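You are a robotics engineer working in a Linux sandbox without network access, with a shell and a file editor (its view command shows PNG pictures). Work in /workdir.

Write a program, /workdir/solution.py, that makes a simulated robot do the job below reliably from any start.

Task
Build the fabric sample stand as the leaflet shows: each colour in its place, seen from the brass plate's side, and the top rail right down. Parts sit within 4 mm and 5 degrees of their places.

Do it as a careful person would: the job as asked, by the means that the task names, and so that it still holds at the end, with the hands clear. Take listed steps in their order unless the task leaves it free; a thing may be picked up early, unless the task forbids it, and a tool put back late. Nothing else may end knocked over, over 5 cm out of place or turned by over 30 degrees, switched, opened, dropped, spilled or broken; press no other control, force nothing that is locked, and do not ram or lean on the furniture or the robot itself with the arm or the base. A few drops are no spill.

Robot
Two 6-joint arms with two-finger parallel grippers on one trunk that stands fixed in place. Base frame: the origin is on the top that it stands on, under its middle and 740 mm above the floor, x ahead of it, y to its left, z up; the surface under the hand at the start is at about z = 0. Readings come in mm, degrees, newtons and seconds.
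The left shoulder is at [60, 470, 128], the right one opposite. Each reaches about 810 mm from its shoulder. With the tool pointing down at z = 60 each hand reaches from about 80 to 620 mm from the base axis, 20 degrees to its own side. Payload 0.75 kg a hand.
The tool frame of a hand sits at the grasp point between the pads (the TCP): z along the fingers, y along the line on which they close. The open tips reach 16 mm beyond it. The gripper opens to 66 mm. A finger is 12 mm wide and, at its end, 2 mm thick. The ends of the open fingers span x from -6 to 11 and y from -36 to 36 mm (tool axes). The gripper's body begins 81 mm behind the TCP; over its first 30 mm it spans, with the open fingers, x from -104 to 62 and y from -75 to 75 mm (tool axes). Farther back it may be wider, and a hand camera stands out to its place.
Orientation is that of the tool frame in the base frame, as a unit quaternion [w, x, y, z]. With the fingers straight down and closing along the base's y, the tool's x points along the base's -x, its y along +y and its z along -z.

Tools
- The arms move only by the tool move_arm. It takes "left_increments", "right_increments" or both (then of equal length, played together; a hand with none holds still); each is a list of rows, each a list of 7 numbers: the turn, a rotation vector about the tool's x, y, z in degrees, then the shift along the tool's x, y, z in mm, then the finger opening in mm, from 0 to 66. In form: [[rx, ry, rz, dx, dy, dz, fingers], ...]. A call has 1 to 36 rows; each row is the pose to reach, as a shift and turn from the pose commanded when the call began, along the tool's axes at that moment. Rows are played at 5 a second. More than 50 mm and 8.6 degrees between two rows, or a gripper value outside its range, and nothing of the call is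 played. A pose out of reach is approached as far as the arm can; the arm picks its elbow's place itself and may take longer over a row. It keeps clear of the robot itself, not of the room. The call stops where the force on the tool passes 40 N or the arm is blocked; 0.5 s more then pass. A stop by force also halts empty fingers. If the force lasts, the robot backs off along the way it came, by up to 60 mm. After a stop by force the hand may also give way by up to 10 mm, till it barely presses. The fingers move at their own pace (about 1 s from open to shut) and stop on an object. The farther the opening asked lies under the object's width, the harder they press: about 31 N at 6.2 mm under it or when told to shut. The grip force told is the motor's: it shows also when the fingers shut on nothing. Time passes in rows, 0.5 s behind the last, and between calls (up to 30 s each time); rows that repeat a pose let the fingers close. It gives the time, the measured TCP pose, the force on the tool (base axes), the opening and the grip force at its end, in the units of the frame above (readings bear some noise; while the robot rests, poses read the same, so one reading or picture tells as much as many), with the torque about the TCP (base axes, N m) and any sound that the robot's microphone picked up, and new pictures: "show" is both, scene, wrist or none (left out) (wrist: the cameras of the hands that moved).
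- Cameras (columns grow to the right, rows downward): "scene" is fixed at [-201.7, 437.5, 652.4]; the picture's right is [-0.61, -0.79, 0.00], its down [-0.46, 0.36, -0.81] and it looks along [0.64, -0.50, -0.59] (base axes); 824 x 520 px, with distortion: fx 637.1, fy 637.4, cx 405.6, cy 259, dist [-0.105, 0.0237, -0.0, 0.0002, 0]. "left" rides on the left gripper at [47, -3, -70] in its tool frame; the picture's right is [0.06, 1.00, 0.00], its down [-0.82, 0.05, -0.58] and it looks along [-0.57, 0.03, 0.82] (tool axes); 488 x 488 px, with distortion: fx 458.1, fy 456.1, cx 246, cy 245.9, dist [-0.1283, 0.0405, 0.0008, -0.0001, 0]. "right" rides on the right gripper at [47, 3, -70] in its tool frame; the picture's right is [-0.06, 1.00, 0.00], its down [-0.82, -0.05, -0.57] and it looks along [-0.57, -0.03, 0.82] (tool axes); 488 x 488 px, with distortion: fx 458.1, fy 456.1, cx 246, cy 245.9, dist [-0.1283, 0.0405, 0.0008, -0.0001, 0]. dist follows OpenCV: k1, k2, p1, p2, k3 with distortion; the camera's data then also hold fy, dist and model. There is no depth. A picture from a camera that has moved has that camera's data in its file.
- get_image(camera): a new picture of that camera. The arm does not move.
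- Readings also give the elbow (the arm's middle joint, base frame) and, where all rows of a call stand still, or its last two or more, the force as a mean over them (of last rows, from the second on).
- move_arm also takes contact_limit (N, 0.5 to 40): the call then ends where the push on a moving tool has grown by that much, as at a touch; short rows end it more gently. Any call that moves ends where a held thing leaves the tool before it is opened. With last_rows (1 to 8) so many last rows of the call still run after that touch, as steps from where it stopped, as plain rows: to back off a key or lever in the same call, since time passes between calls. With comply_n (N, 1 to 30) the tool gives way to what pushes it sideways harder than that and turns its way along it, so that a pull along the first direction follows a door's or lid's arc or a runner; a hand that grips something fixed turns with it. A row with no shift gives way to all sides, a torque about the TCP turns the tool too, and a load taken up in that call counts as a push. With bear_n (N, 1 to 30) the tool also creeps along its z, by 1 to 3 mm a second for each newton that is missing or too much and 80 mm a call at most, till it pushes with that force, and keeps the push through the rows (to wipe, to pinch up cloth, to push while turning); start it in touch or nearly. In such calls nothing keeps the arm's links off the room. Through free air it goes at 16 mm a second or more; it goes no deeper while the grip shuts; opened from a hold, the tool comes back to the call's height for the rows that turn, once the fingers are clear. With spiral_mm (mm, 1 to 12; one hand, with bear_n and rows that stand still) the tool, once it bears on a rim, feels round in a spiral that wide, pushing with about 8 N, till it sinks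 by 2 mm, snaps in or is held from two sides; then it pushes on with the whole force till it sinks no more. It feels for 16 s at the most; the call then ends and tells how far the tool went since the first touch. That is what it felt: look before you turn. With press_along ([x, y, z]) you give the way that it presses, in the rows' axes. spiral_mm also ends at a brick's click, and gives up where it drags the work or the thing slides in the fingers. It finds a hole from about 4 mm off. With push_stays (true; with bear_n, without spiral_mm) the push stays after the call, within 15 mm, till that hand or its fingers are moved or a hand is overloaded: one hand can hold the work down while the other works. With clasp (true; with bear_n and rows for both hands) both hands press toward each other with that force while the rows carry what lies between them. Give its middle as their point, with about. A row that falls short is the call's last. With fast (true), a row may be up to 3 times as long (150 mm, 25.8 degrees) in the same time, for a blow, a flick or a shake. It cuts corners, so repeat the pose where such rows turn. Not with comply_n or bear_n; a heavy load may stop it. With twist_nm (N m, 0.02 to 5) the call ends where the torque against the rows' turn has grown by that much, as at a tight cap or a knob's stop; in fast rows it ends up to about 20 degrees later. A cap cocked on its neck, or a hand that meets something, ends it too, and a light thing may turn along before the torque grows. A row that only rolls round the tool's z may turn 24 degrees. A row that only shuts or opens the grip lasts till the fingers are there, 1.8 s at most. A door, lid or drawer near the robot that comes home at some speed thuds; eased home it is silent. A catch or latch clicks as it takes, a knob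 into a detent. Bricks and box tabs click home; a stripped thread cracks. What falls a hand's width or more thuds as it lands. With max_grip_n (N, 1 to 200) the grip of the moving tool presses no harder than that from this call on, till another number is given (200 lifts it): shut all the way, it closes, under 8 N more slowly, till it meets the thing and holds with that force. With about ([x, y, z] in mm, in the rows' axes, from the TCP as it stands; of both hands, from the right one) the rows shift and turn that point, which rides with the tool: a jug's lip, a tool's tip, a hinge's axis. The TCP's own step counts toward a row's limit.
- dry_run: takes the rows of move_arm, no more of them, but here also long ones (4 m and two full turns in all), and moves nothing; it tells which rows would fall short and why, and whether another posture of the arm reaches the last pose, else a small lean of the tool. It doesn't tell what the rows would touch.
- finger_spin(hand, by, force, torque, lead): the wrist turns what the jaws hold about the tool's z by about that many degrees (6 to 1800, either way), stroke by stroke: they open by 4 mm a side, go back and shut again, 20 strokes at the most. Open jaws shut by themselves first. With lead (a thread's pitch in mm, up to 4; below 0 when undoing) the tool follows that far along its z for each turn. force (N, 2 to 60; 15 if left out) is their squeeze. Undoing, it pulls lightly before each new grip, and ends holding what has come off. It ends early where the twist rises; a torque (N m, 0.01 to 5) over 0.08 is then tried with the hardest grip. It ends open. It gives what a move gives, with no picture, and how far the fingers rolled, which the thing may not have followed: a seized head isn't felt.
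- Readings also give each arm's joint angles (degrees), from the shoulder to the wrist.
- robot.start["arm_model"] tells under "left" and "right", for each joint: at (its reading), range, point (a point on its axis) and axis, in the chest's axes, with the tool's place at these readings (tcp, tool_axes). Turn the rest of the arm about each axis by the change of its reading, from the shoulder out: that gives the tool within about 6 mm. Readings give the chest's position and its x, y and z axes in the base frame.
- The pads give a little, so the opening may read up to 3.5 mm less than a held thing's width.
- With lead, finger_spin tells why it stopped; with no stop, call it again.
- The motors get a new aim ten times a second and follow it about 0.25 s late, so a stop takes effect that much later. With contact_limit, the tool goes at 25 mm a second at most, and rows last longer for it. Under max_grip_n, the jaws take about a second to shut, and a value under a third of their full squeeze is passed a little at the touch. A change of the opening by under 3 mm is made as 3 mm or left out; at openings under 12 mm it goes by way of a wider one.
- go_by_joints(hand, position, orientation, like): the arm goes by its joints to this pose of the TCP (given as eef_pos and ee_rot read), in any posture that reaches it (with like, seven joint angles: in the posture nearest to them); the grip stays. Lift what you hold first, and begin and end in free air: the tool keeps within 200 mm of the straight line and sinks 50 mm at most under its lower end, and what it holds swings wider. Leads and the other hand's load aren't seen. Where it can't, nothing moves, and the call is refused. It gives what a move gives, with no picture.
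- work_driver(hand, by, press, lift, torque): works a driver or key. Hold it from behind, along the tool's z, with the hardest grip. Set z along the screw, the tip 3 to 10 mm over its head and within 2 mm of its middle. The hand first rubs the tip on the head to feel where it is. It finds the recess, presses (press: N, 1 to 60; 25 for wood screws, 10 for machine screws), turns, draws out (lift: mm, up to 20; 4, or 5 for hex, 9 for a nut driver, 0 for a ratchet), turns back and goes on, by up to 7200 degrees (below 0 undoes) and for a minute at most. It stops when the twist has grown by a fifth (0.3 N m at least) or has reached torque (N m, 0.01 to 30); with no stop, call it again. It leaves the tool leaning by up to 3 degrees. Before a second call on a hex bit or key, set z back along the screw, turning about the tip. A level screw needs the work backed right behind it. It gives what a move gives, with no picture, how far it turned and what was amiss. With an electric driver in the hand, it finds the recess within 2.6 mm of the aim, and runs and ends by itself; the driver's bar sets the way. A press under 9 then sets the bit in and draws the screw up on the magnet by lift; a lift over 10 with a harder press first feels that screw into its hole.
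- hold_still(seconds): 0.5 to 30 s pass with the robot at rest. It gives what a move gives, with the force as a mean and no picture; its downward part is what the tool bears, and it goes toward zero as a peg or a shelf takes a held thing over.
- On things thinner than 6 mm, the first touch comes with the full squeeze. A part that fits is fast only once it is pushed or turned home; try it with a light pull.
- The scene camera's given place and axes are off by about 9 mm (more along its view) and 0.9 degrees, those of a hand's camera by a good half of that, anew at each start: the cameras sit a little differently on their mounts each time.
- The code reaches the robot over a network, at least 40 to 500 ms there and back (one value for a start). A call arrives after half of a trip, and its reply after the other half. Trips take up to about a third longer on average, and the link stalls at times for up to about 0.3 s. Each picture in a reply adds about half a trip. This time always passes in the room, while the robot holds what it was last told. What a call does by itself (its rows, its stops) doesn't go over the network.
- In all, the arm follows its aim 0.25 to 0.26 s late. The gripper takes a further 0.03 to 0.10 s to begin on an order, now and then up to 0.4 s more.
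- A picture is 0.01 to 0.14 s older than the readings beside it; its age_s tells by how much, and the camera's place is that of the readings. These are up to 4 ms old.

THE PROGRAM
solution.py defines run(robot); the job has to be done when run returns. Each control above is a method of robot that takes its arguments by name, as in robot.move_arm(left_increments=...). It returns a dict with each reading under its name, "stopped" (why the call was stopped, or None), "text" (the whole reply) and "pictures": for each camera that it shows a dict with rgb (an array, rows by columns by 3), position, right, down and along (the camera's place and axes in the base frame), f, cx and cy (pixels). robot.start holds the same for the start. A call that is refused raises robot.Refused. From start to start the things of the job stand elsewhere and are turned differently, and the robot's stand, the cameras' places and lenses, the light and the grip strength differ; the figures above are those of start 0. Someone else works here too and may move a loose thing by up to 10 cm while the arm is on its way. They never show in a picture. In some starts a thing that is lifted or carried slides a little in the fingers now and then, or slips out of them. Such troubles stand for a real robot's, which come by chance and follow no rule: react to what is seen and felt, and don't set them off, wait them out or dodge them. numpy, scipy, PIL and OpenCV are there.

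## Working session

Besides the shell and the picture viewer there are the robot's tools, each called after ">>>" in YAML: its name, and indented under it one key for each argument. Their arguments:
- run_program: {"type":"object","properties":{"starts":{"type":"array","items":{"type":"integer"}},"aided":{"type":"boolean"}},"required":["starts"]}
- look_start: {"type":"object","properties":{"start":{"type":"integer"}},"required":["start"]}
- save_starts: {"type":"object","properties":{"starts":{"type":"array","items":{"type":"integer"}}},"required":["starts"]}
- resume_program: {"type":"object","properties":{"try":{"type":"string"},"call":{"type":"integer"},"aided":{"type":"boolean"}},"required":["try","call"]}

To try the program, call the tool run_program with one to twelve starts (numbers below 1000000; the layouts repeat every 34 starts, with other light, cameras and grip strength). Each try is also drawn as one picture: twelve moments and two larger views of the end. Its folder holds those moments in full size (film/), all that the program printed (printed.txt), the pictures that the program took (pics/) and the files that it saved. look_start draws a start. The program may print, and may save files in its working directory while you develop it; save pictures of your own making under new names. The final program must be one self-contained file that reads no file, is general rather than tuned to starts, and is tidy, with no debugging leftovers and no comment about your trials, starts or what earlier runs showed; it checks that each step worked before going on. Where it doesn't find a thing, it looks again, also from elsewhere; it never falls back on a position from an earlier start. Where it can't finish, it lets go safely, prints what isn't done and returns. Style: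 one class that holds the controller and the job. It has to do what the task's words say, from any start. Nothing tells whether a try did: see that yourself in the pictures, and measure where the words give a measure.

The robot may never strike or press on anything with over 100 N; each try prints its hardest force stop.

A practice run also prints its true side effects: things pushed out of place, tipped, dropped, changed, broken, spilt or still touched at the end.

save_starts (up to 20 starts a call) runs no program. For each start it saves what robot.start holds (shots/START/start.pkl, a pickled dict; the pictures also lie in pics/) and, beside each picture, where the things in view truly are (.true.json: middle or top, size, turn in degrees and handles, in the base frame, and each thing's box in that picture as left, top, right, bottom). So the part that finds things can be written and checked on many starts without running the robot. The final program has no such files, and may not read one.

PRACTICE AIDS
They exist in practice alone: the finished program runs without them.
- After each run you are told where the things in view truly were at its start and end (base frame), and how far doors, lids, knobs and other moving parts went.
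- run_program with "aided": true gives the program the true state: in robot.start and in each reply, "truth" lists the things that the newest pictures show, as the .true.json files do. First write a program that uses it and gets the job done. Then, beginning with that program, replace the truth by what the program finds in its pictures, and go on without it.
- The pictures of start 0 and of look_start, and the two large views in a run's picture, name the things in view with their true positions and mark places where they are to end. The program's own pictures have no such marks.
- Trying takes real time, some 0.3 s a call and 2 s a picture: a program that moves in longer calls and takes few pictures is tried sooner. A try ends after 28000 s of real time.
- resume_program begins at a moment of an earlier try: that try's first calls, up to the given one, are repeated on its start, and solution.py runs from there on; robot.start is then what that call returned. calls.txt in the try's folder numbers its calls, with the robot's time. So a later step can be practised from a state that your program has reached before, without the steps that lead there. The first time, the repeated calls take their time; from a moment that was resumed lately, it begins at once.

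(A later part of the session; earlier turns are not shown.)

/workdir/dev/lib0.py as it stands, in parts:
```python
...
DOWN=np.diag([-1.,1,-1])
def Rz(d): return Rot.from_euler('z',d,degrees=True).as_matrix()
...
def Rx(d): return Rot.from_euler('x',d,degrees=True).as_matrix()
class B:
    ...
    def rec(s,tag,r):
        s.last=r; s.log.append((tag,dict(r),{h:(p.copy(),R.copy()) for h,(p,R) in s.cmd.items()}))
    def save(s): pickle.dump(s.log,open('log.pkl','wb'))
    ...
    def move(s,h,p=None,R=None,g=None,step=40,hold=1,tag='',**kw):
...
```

>>> run_program:
  starts: [0]
  aided: true

```text
start 0: the program ran to its end; ended at 23 s after 13 calls; force stops 0; side effects: none; picture: runs/004_start0/film.png
truly, at the start (base frame, mm): grooved post middle [587.0, 253.0, 81.0], turned -115.0 degrees; grooved post middle [567.0, 210.0, 81.0], turned -115.0 degrees; grooved post middle [547.0, 166.0, 81.0], turned -115.0 degrees; grooved post middle [527.0, 123.0, 81.0], turned -115.0 degrees; grooved post middle [507.0, 79.0, 81.0], turned -115.0 degrees; fabric tile middle [305.0, -394.0, 34.0], turned -111.0 degrees; fabric tile middle [375.0, 188.0, 34.0], turned -105.0 degrees; fabric tile middle [283.0, 213.0, 34.0], turned -105.0 degrees; fabric tile middle [394.0, -428.0, 34.0], turned -111.0 degrees; fabric tile middle [422.0, 176.0, 34.0], turned -105.0 degrees; fabric tile middle [350.0, -411.0, 34.0], turned -111.0 degrees; fabric tile middle [260.0, -378.0, 34.0], turned -111.0 degrees; fabric tile middle [329.0, 201.0, 34.0], turned -105.0 degrees; top rail middle [468.0, -137.0, 10.0], turned 85.0 degrees; sample stand base middle [335.0, -100.0, 17.0], turned -90.0 degrees; tile holder middle [352.0, 195.0, 10.0], turned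 -105.0 degrees
truly, at the end (base frame, mm): grooved post middle [567.0, 210.0, 81.0], turned -115.0 degrees; grooved post middle [547.0, 166.0, 81.0], turned -115.0 degrees; grooved post middle [527.0, 123.0, 81.0], turned -115.0 degrees; grooved post middle [507.0, 79.0, 81.0], turned -115.0 degrees; fabric tile middle [305.0, -394.0, 34.0], turned -111.0 degrees; fabric tile middle [375.0, 188.0, 34.0], turned -105.0 degrees; fabric tile middle [283.0, 213.0, 34.0], turned -105.0 degrees; fabric tile middle [394.0, -428.0, 34.0], turned -111.0 degrees; fabric tile middle [422.0, 176.0, 34.0], turned -105.0 degrees; fabric tile middle [350.0, -411.0, 34.0], turned -111.0 degrees; fabric tile middle [260.0, -378.0, 34.0], turned -111.0 degrees; fabric tile middle [329.0, 201.0, 34.0], turned -105.0 degrees; top rail middle [468.0, -137.0, 10.0], turned 85.0 degrees; tile holder middle [327.0, -403.0, 10.0], turned -111.0 degrees; post holder middle [547.0, 166.0, 14.0], turned -115.0 degrees; tile holder middle [352.0, 195.0, 10.0], turned -105.0 degrees
6
left_eef_pos: [407.1, 302.5, 223.1]
left_ee_rot: [-0.006, 0.0, 1.0, 0.002]
left_ft_force: [-3.6, 0.5, -3.5]
left_ft_torque: [-0.05, -0.3, 0.03]
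left_opening: 66.0
left_grip_force: 0.2
left_joint angles: [25.7, 5.5, 0.0, 84.2, 0.2, 91.1, 25.6]
left_elbow: [139.1, 432.0, 420.9]
right_eef_pos: [401.0, -177.3, 291.6]
right_ee_rot: [0.206, 0.0, 0.979, -0.002]
right_ft_force: [13.2, 16.6, 10.6]
right_ft_torque: [-0.08, 0.33, -0.11]
right_opening: 66.0
right_grip_force: 0.0
right_joint angles: [48.4, 7.4, 0.0, 71.7, -17.8, 85.0, 47.4]
right_elbow: [125.0, -397.1, 418.1]
right joints allow a turn about the tool's z of: [120.0, -220.0]
chest position: [0.1, 0.1, 128.0]
chest axes: [[1.0, 0.0, 0.0], [0.0, 1.0, 0.0], [0.0, 0.0, 1.0]]
dict_keys(['stopped', 'text', 't', 'left_eef_pos', 'left_ee_rot', 'left_ft_force', 'left_ft_torque', 'left_opening', 'left_grip_force', 'left_joint angles', 'left_elbow', 'right_eef_pos', 'right_ee_rot', 'right_ft_force', 'right_ft_torque', 'right_opening', 'right_grip_force', 'right_joint angles', 'right_elbow', "right joints allow a turn about the tool's z of", 'chest position', 'chest axes', 'truth', 'pictures'])
leaf2 right t 3.2 cmd [ 480. -180.  180.] err [-0.8  1.6  9.9] [ 1.  -0.4 -0.1] F [0.6, 3.5, 7.4] g 66.0 None
leaf3 right t 4.6 cmd [ 520. -260.  260.] err [  1.2   0.8 -17.1] [-0.2  2.  -0. ] F [-3.3, -0.2, -10.2] g 66.0 None
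leaf4 right t 6.1 cmd [ 520. -100.  260.] err [ -2.  -13.1   3.9] [ 0.7  0.2 -0.1] F [-12.3, -11.7, -6.2] g 66.0 None
base1 right t 8.2 cmd [ 300. -100.  250.] err [ 2.1 -8.5 -8.4] [-0.7  0.  -0.2] F [13.4, 17.9, 8.3] g 66.0 None
base2 right t 9.6 cmd [ 300. -100.  150.] err [ -1.  -10.3  -2. ] [-0.1 -0.1  0. ] F [7.2, 12.0, 5.1] g 66.0 None
base3 right t 10.8 cmd [ 320. -100.   80.] err [-0.4 -8.6  8.3] [ 1.  -0.8 -0.1] F [1.5, 3.2, 6.9] g 66.0 None
tiles right t 13.4 cmd [ 250. -400.  200.] err [ 1.4 -9.4 -1.8] [ 0.9 -0.2 -0.1] F [11.9, 6.1, 4.5] g 66.0 None
tiles right t 14.9 cmd [ 260. -378.   90.] err [ 1.1 -9.9  4.4] [ 1.2 -1.   0.1] F [1.0, -1.5, 8.1] g 66.0 None
posts left t 16.5 cmd [450. 200. 280.] err [-0.1  1.5  3. ] [-0.1 -0.1  0.1] F [-21.9, 14.9, -15.6] g 66.0 None
posts left t 17.9 cmd [520. 166. 200.] err [-19.9   8.2  21.2] [ 0.2 -0.2  6.5] F [-6.2, 3.6, -0.4] g 66.0 None
posts left t 19.9 cmd [520. 166. 200.] err [-19.9   9.   21.4] [0. 0. 6.] F [-8.8, 5.2, -2.9] g 66.0 None
posts left t 23.2 cmd [480. 130. 190.] err [-11.7   5.3   5. ] [1.3 1.1 6.7] F [11.3, -8.2, 1.2] g 66.0 None
```

```bash
cd /workdir; ls runs/004_start0 runs/004_start0/*/; cat runs/004_start0/calls.txt | cut -c1-400; python3 - <<'E'
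import pickle
L=pickle.load(open('runs/004_start0/log.pkl','rb'))
for tag,r,c in L[1:]:
    print(tag, r['text'].split('t: ')[0][:300] if not r['text'].startswith('t:') else '', [l for l in r['text'].split('\n') if not l.startswith(('left_','right_','chest','t:'))], r['left_joint angles'], r['right_joint angles'])
E
```

```text
runs/004_start0:
calls.txt
film
film.png
log.pkl
pics
printed.txt
solution.py

runs/004_start0/film/:
00_0s.png
01_0s.png
02_6s.png
03_6s.png
04_13s.png
05_13s.png
06_20s.png
07_20s.png
08_23s.png
09_23s.png
10_23s.png
11_23s.png

runs/004_start0/pics/:
000_left.json
000_left.png
000_right.json
000_right.png
000_scene.json
000_scene.png
001_right.json
001_right.png
002_right.json
002_right.png
003_right.json
003_right.png
004_right.json
004_right.png
006_right.json
006_right.png
007_right.json
007_right.png
008_right.json
008_right.png
009_right.json
009_right.png
011_right.json
011_right.png
012_left.json
012_left.png
013_left.json
013_left.png
014_left.json
014_left.png
016_left.json
016_left.png
016_scene.json
016_scene.png
1 1.6 s move_arm
2 3.2 s move_arm
3 4.6 s move_arm
4 6.1 s move_arm
5 8.2 s move_arm
6 9.6 s move_arm
7 10.8 s move_arm
8 13.4 s move_arm
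9 14.9 s move_arm
10 16.5 s move_arm
11 17.9 s move_arm
12 19.9 s move_arm
13 23.2 s move_arm
leaf1  ["right joints allow a turn about the tool's z of: [120.0, -220.0]"] [25.7, 5.5, 0.0, 84.2, 0.2, 91.1, 25.6] [48.4, 7.4, 0.0, 71.7, -17.8, 85.0, 47.4]
leaf2  ["right joints allow a turn about the tool's z of: [130.0, -220.0]"] [25.7, 5.5, 0.0, 84.1, 0.2, 91.1, 25.6] [40.9, 16.5, 0.0, 79.0, -17.2, 65.2, 45.7]
leaf3  ["right joints allow a turn about the tool's z of: [140.0, -200.0]"] [25.7, 5.5, 0.0, 84.1, 0.2, 91.1, 25.6] [28.9, 15.8, 0.0, 69.2, -11.5, 75.1, 29.8]
leaf4  ['right hand out of reach, approached as far as the arm can: row 4 (row 4: the arm is stretched; short by 11.0 mm and 0.0 degrees)', "right joints allow a turn about the tool's z of: [130.0, -210.0]"] [25.7, 5.5, 0.0, 84.1, 0.2, 91.2, 25.6] [43.5, 44.4, 0.0, 16.8, -16.5, 99.5, 38.2]
base1  ["right joints allow a turn about the tool's z of: [110.0, -230.0]"] [25.7, 5.5, 0.0, 84.1, 0.2, 91.2, 25.6] [56.4, 16.0, 0.0, 66.1, -0.3, 98.5, 56.4]
base2  ["right joints allow a turn about the tool's z of: [110.0, -230.0]"] [25.7, 5.5, 0.0, 84.1, 0.2, 91.2, 25.6] [56.4, 15.4, 0.0, 85.0, -0.1, 79.7, 56.4]
base3  ["right joints allow a turn about the tool's z of: [120.0, -230.0]"] [25.7, 5.5, 0.0, 84.1, 0.2, 91.2, 25.6] [54.3, 19.9, 0.0, 89.9, 0.0, 68.9, 54.4]
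tiles  ["right joints allow a turn about the tool's z of: [150.0, -190.0]"] [25.7, 5.5, 0.0, 84.1, 0.2, 91.2, 25.6] [16.7, -30.3, 0.0, 124.0, 0.8, 86.0, 16.7]
tiles  ["right joints allow a turn about the tool's z of: [130.0, -210.0]"] [25.6, 5.5, 0.0, 84.1, 0.2, 91.2, 25.6] [21.5, -21.7, 0.0, 138.4, 1.0, 62.0, 41.9]
posts  ["left joints allow a turn about the tool's z of: [210.0, -140.0]"] [34.5, 29.4, 0.0, 36.5, 0.0, 114.0, 34.6] [21.5, -21.6, 0.0, 138.5, 1.0, 61.9, 42.0]
posts  ['left hand out of reach, approached as far as the arm can: row 4 (row 4: the arm is stretched; short by 29.0 mm and 6.0 degrees)', "left joints allow a turn about the tool's z of: [190.0, -160.0]"] [34.0, 48.8, 0.0, 13.4, -0.2, 117.8, 15.3] [21.6, -21.6, 0.0, 138.5, 1.0, 61.9, 42.0]
posts  ["left joints allow a turn about the tool's z of: [230.0, -110.0]"] [33.8, 48.2, 0.0, 14.6, 0.1, 117.3, 59.8] [21.6, -21.6, 0.0, 138.6, 1.0, 61.9, 42.0]
posts  ["left joints allow a turn about the tool's z of: [150.0, -200.0]"] [39.4, 42.5, 0.0, 30.9, -0.2, 108.3, -24.1] [21.6, -21.5, 0.0, 138.6, 1.0, 61.9, 42.0]
```

View /workdir/runs/004_start0/film.png

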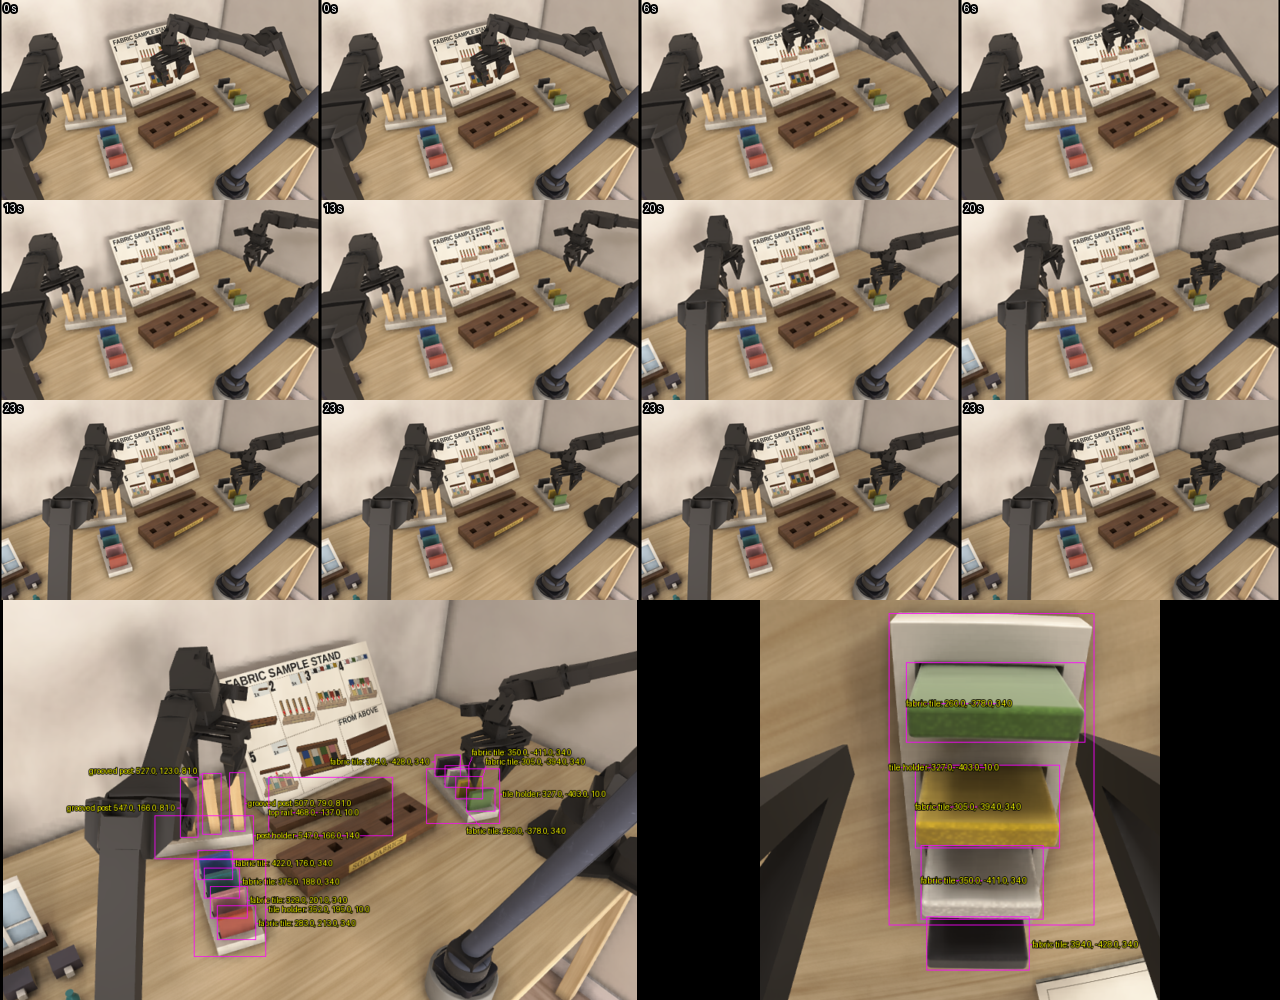

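```bash
cd /workdir; cat > dev/sheet.py <<'E'
import sys, cv2, numpy as np, glob, os
def sheet(files,out,cols=3,rot=True,size=488):
    ims=[]
    for f in files:
        im=cv2.imread(f)
        if rot and 'scene' not in f: im=im[::-1,::-1].copy()
        if 'scene' in f:
            im=cv2.resize(im,(size,int(size*520/824))); im=np.vstack([im,np.zeros((size-im.shape[0],size,3),np.uint8)])
        else: im=cv2.resize(im,(size,size),interpolation=cv2.INTER_AREA if size<im.shape[0] else cv2.INTER_CUBIC)
        cv2.putText(im,os.path.basename(f)[:-4],(5,18),0,0.55,(0,0,255),2); ims.append(im)
    while len(ims)%cols: ims.append(ims[0]*0)
    cv2.imwrite(out,np.vstack([np.hstack(ims[i:i+cols]) for i in range(0,len(ims),cols)]))
if __name__=='__main__':
    sheet(sys.argv[4:],sys.argv[1],int(sys.argv[2]),size=int(sys.argv[3]))
E
P=runs/004_start0/pics; python3 dev/sheet.py dev/a.png 2 732 $P/001_right.png $P/002_right.png $P/003_right.png $P/004_right.png; python3 dev/sheet.py dev/b.png 3 488 $P/006_right.png $P/007_right.png $P/008_right.png $P/009_right.png $P/011_right.png $P/012_left.png $P/013_left.png $P/014_left.png $P/016_left.png
```

```text
(no output)
```

View /workdir/dev/a.png

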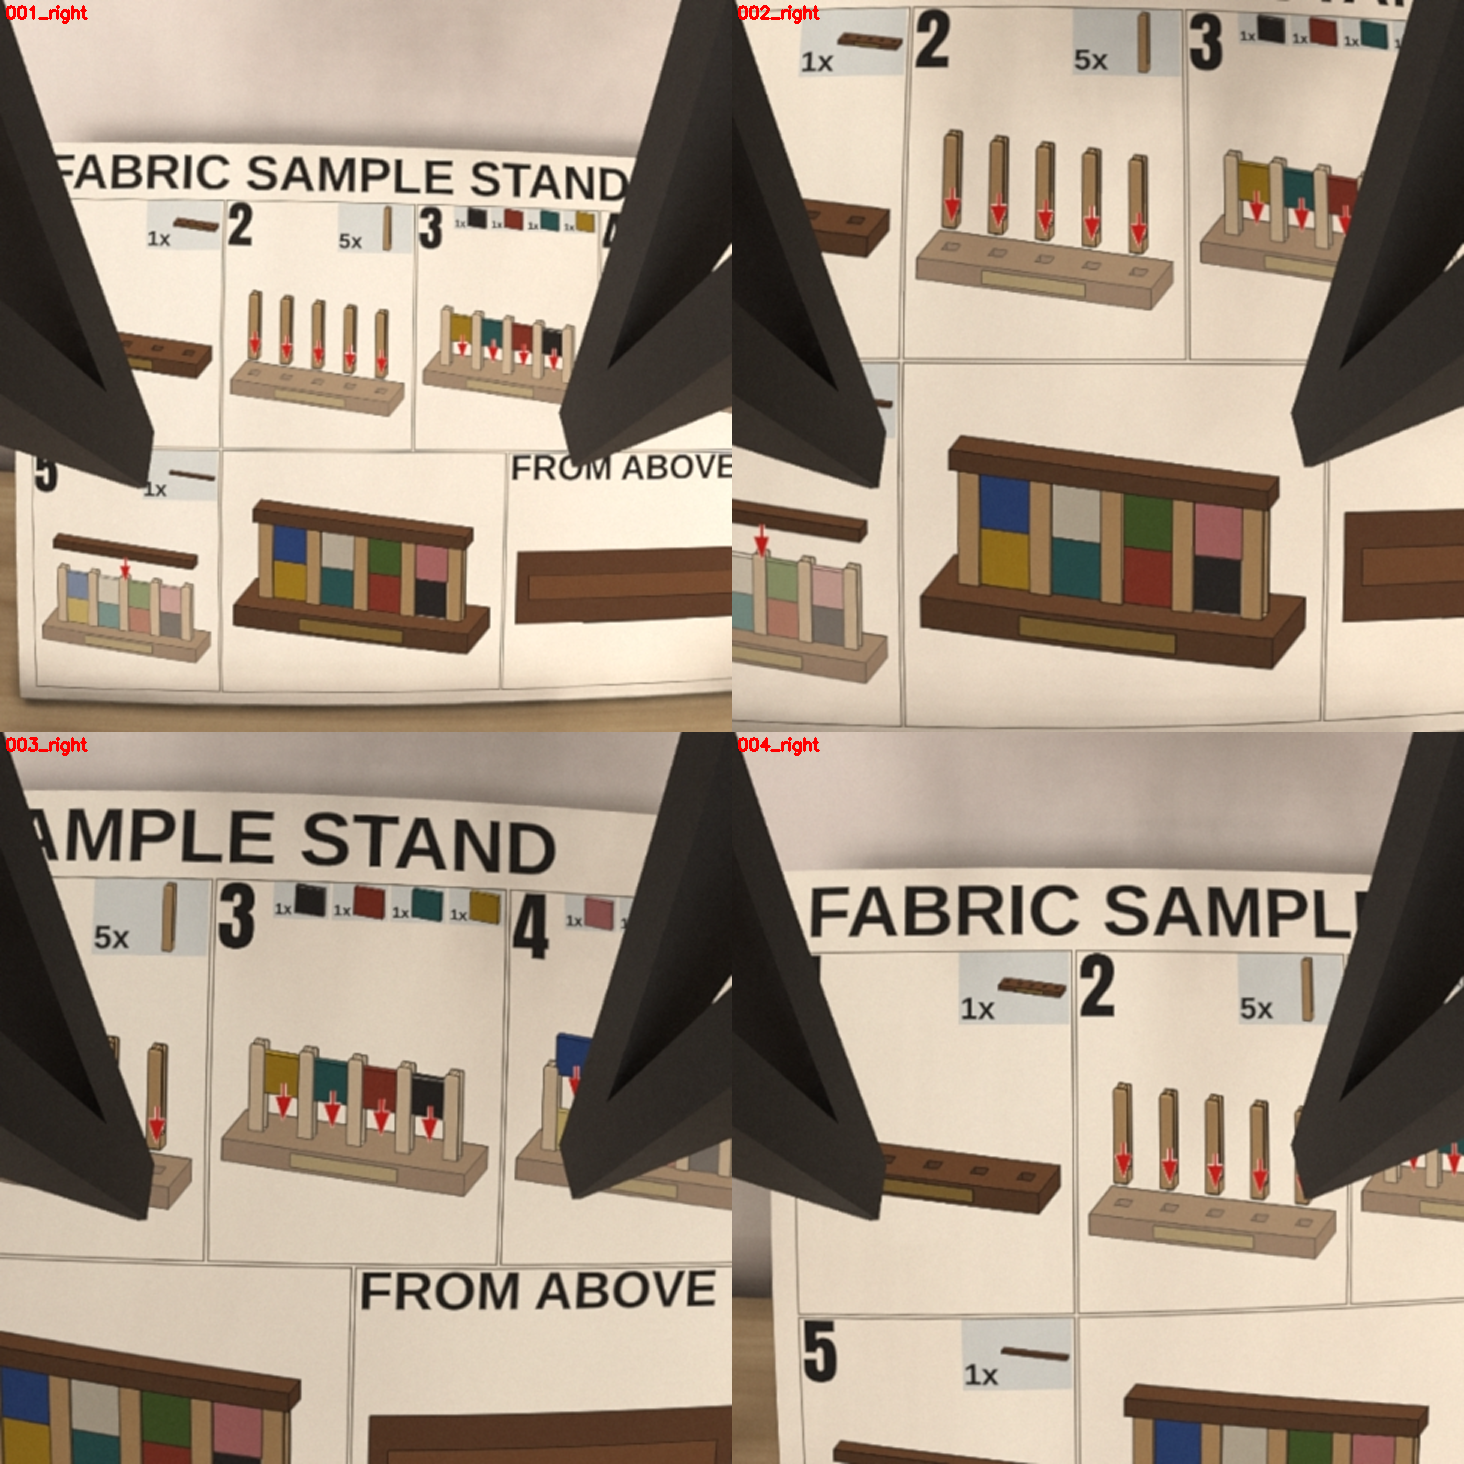

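View /workdir/dev/b.png

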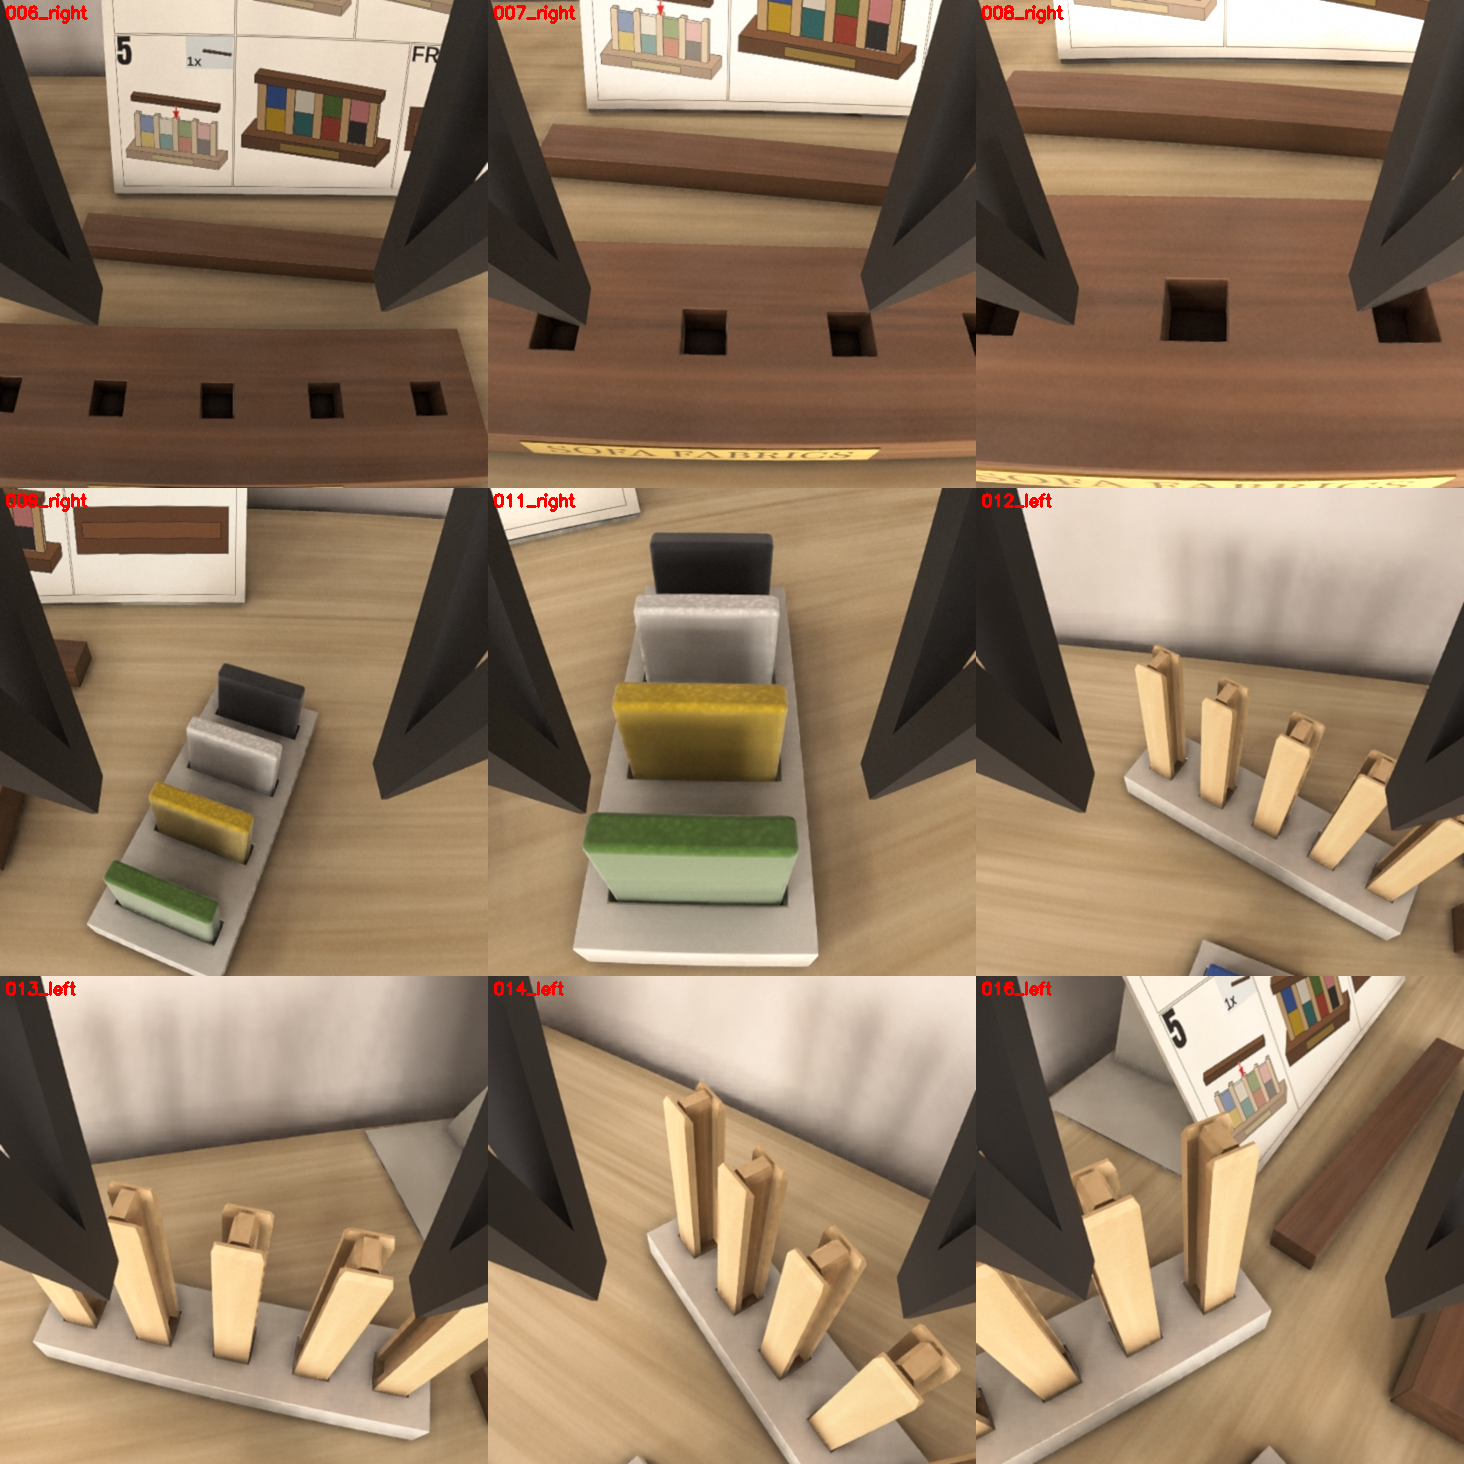

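```bash
cd /workdir; cat > dev/kin.py <<'E'
import numpy as np
from scipy.spatial.transform import Rotation as Rot
class Kin:
    def __init__(s,m,chest=(0,0,128)):
        idx=[0,1,3,4,5,6]
        s.at=np.array(m['at'])[idx]; s.pt=np.array(m['point'])[idx]+chest; ax=np.array(m['axis'])[idx]; s.ax=ax/np.linalg.norm(ax,axis=1)[:,None]
        s.tcp=np.array(m['tcp'])+chest; s.R=Rot.from_matrix(np.array(m['tool_axes']).T).as_matrix(); s.rng=np.array(m['range'])[idx]
    def fk(s,q,jac=False):
        R=np.eye(3); t=np.zeros(3); A=[];P=[]
        for i in range(6):
            A.append(R@s.ax[i]); P.append(R@s.pt[i]+t)
            Ri=Rot.from_rotvec(s.ax[i]*np.radians(q[i]-s.at[i])).as_matrix()
            t=t+R@(s.pt[i]-Ri@s.pt[i]); R=R@Ri
        p=R@s.tcp+t; R=R@s.R
        if not jac: return p,R
        A=np.array(A);P=np.array(P)
        J=np.vstack([np.cross(A,p-P).T*np.pi/180,A.T])
        return p,R,J,A,P
    def ik(s,p,R,q,it=30):
        q=np.array(q,float)
        W=np.array([1,1,1,3,3,3.])
        for _ in range(it):
            pp,RR,J,_,_=s.fk(q,True)
            e=np.r_[p-pp,Rot.from_matrix(R@RR.T).as_rotvec(degrees=True)]*W
            if np.abs(e).max()<1e-3: break
            J=J*W[:,None]
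            d=np.linalg.solve(J.T@J+1e-2*np.eye(6),J.T@e); d*=min(1,15/np.abs(d).max())
            q=np.clip(q+d,s.rng[:,0],s.rng[:,1])
        return q,np.abs(e).max()
def rd(r,h):
    q=r[h+'_ee_rot']
    return np.array(r[h+'_eef_pos'],float),Rot.from_quat([q[1],q[2],q[3],q[0]]).as_matrix(),np.array(r[h+'_joint angles'])[[0,1,3,4,5,6]]
E
python3 - <<'E'
import sys; sys.path.insert(0,'dev')
from kin import *
import pickle, cv2
L=pickle.load(open('runs/004_start0/log.pkl','rb'))
K={h:Kin(L[0][1]['arm_model'][h]) for h in('left','right')}
for tag,r,c in L:
    for h in K:
        p,R,q=rd(r,h); pp,RR=K[h].fk(q)
        qc,e=K[h].ik(*c[h],q)
        print(tag,h,(pp-p).round(1),Rot.from_matrix(RR@R.T).as_rotvec(degrees=True).round(2),(q-qc).round(2),end=' | ')
    print()
for h in K: print(K[h].fk(np.zeros(6),True)[0].round(1),K[h].fk(np.zeros(6),True)[1].round(3),K[h].fk(np.zeros(6),True)[3].round(3),K[h].fk(np.zeros(6),True)[4].round(1),sep='\n')
P='runs/004_start0/pics/'
def crop(f,x,y,w,s=6):
    im=cv2.imread(P+f)[::-1,::-1]; return cv2.resize(im[y:y+w,x:x+w],(600,600),interpolation=cv2.INTER_CUBIC)
cv2.imwrite('dev/a.png',np.vstack([np.hstack([crop('013_left.png',195,210,100),crop('014_left.png',370,330,118)]),np.hstack([crop('016_left.png',185,125,110),crop('002_right.png',130,70,150)])]))
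E
```

```text
start left [-0.2 -0.1 -0.2] [-0.08  0.03  0.06] [-0.02 -0.02  0.06  0.09 -0.05  0.04] | start right [-0.  -0.1  0.4] [ 0.09  0.03 -0.03] [-0.03 -0.07  0.05  0.08 -0.03  0.02] | 
leaf1 left [-0.2 -0.1 -0.3] [-0.06  0.07 -0.05] [-0.02 -0.02  0.06  0.19 -0.05  0.04] | leaf1 right [ 0.1 -0.1  0.3] [-0.01 -0.09  0.02] [-0.19  0.93  0.02  0.72 -0.02 -0.02] | 
leaf2 left [ 0.  -0.4  0.2] [-0.1  -0.02 -0.05] [-0.02 -0.02 -0.04  0.19 -0.05  0.04] | leaf2 right [-0.3  0.4 -0.2] [0.06 0.01 0.12] [ 0.08 -0.73 -0.65  0.54  0.38 -0.08] | 
leaf3 left [ 0.  -0.4  0.1] [-0.1  -0.02 -0.05] [-0.02 -0.02 -0.04  0.19 -0.05  0.04] | leaf3 right [-0.  -0.1 -0.1] [-0.08 -0.03  0.05] [-0.3   1.31  0.86  0.78 -0.29 -0.17] | 
leaf4 left [-0.3 -0.3  0.1] [-0.06  0.07 -0.05] [-0.02 -0.02 -0.04  0.19  0.05  0.04] | leaf4 right [-0.6  0.   0. ] [ 0.02  0.04 -0.03] [-1.07 -0.81 -0.2   0.76  0.73 -0.76] | 
base1 left [-0.3 -0.3  0.1] [-0.06  0.07 -0.05] [-0.02 -0.02 -0.04  0.19  0.05  0.04] | base1 right [-0.5  0.3 -0.1] [0.03 0.04 0.14] [-0.62 -1.22  3.45 -0.34 -1.66 -0.58] | 
base2 left [-0.3 -0.3  0.1] [-0.06  0.07 -0.05] [-0.02 -0.02 -0.04  0.19  0.05  0.04] | base2 right [ 0.3 -0.2 -0.4] [-0.02  0.04 -0.02] [-0.62 -1.64  2.89 -0.14 -1.18 -0.57] | 
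base3 left [-0.3 -0.4  0.1] [-0.06  0.07 -0.05] [-0.02 -0.02 -0.04  0.19  0.05  0.04] | base3 right [ 0.1 -0.   0.3] [ 0.03 -0.   -0.03] [-0.59 -2.69  2.53 -0.04 -1.17 -0.43] | 
tiles left [-0.3 -0.4 -0. ] [-0.06  0.07 -0.05] [-0.02 -0.02 -0.04  0.19  0.05  0.04] | tiles right [-0.1 -0.3 -0.2] [-0.06  0.12  0.02] [-3.51 -0.61  0.79  0.78 -0.53 -3.47] | 
tiles left [-0.   0.2 -0. ] [-0.06 -0.04  0.05] [-0.12 -0.02 -0.04  0.19  0.05  0.04] | tiles right [-0.2  0.3 -0.1] [ 0.08  0.1  -0.03] [-3.18 -2.07  0.76  0.96 -0.03 -3.72] | 
posts left [ 0.3  0.4 -0.1] [ 0.06 -0.01  0.04] [-0.19 -0.04 -0.53 -0.03  0.44 -0.06] | posts right [-0.  -0.1 -0.1] [ 0.02  0.08 -0.14] [-3.18 -1.97  0.86  0.96 -0.13 -3.62] | 
posts left [ 0.  -0.2 -0.2] [-0.07  0.01 -0.03] [ 0.54 -0.84 -3.6  -0.21  4.7   6.88] | posts right [0.  0.3 0.2] [ 0.11 -0.05 -0.04] [-3.08 -1.97  0.86  0.96 -0.13 -3.62] | 
posts left [ 0.1  0.1 -0.4] [ 0.01  0.09 -0.01] [ 0.34 -1.44 -2.4   0.06  4.22  6.38] | posts right [-0.2  0.1 -0.2] [ 0.08  0.04 -0.04] [-3.08 -1.97  0.96  0.96 -0.13 -3.62] | 
posts left [ 0.3 -0.1  0. ] [-0.04  0.05 -0.05] [ 0.4  -2.84  4.34 -0.18  0.16  6.96] | posts right [ 0.1  0.1 -0.1] [-0.09  0.04 -0.04] [-3.08 -1.87  0.96  0.96 -0.13 -3.62] | 
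[119.5 470.  927.7]
[[ 1.     0.001 -0.001]
 [-0.001  1.     0.   ]
 [ 0.001 -0.     1.   ]]
[[ 0.  0. -1.]
 [-0.  1.  0.]
 [-0.  1. -0.]
 [ 0.  0. -1.]
 [-0.  1. -0.]
 [-0. -0. -1.]]
[[ 60.  470.   80. ]
 [ 60.  470.  128. ]
 [119.6 470.  428.1]
 [119.6 470.  628. ]
 [119.6 470.  728. ]
 [119.6 470.  832.7]]
[ 119.4 -470.   927.7]
[[ 1.    -0.001 -0.001]
 [ 0.001  1.     0.   ]
 [ 0.001 -0.     1.   ]]
[[ 0.  0.  1.]
 [-0.  1.  0.]
 [-0.  1. -0.]
 [ 0.  0.  1.]
 [-0.  1. -0.]
 [-0.  0.  1.]]
[[  60.  -470.    80. ]
 [  60.  -470.   128. ]
 [ 119.5 -470.   428. ]
 [ 119.5 -469.9  628. ]
 [ 119.5 -470.1  728. ]
 [ 119.4 -470.   832.7]]
```

View /workdir/dev/a.png

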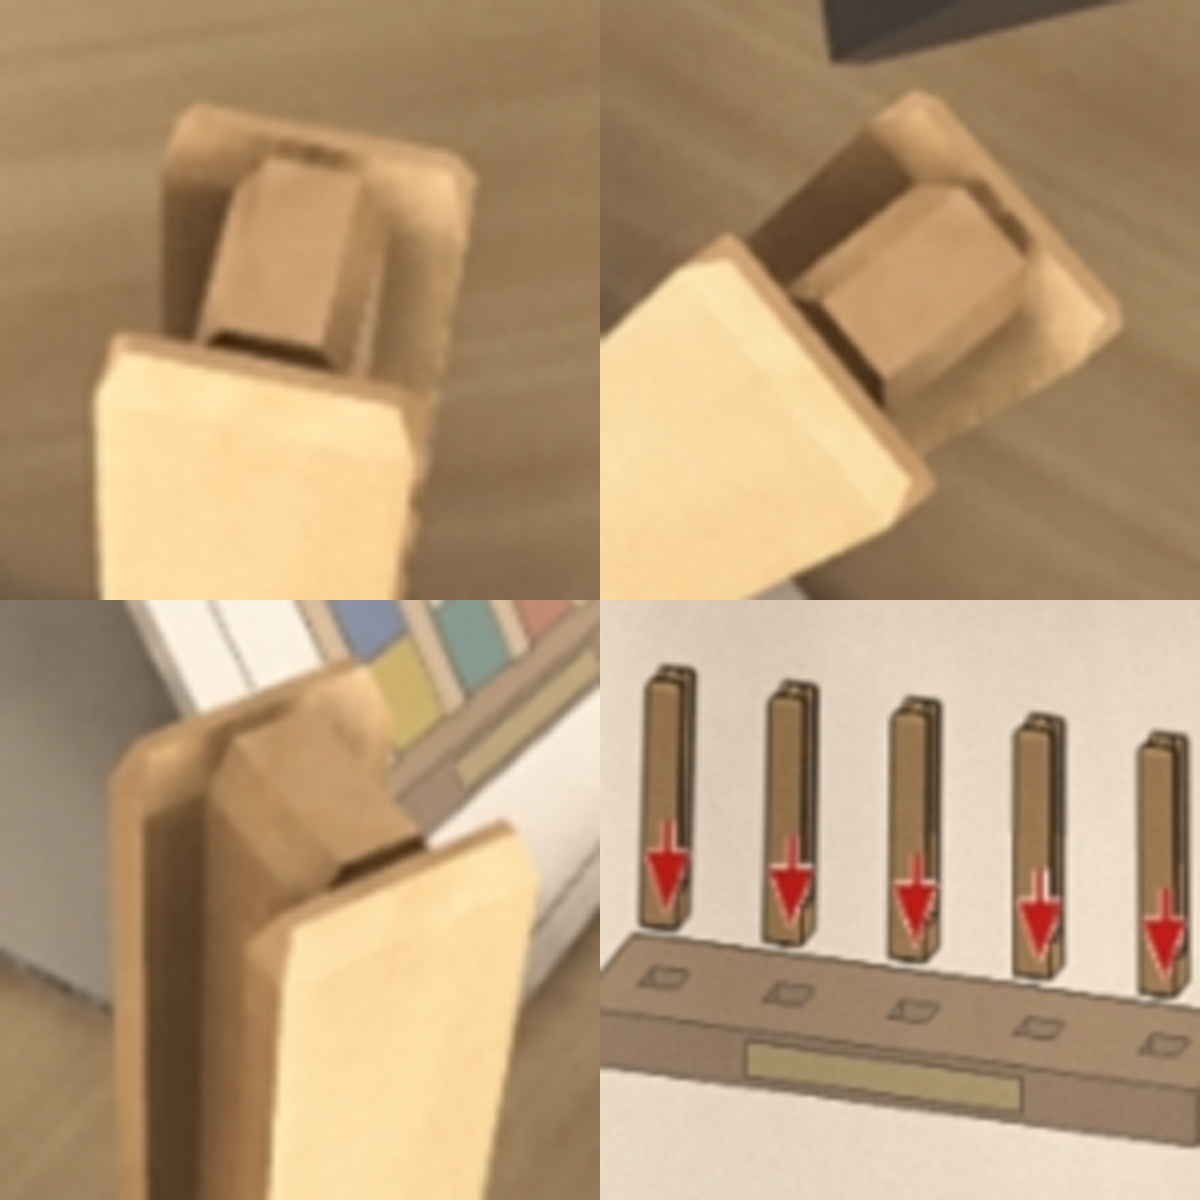

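```bash
cd /workdir; cat dev/kin.py dev/lib0.py > solution.py; cat >> solution.py <<'E'
def run(robot):
    b=B(robot); rng=np.random.default_rng(0)
    K={h:Kin(robot.start['arm_model'][h]) for h in('left','right')}
    try:
        for h,p,R in (('right',[330,-150,200],DOWN),('left',[335,50,250],Rx(-50)@Rz(-90)@DOWN)):
            b.move(h,p,R,tag='go',hold=3)
            print(robot.dry_run(**{h+'_increments':[[0,0,0,0,0,0,66]]})['text'])
            q0,e=K[h].ik(*b.cmd[h],rd(b.last,h)[2]); print(q0,e)
            q=q0.copy()
            for i in range(50):
                if i%10==0: sg=rng.choice([-1,1],6)
                if i<20: q=q+sg*0.25
                elif i<35: q=q0+rng.normal(0,1.0,6)
                else: q=q0+rng.normal(0,3.0,6)
                b.move(h,*K[h].fk(q),tag='step',hold=0,step=15)
                if i%2==0 or i>=35:
                    b.rec('hold',robot.hold_still(seconds=0.5))
                if i%6==0:
                    b.rec('hold2',robot.hold_still(seconds=3))
            if h=='right': b.move(h,[300,-350,250],DOWN,tag='go')
    finally:
        b.save()
E
```

```text
(no output)
```

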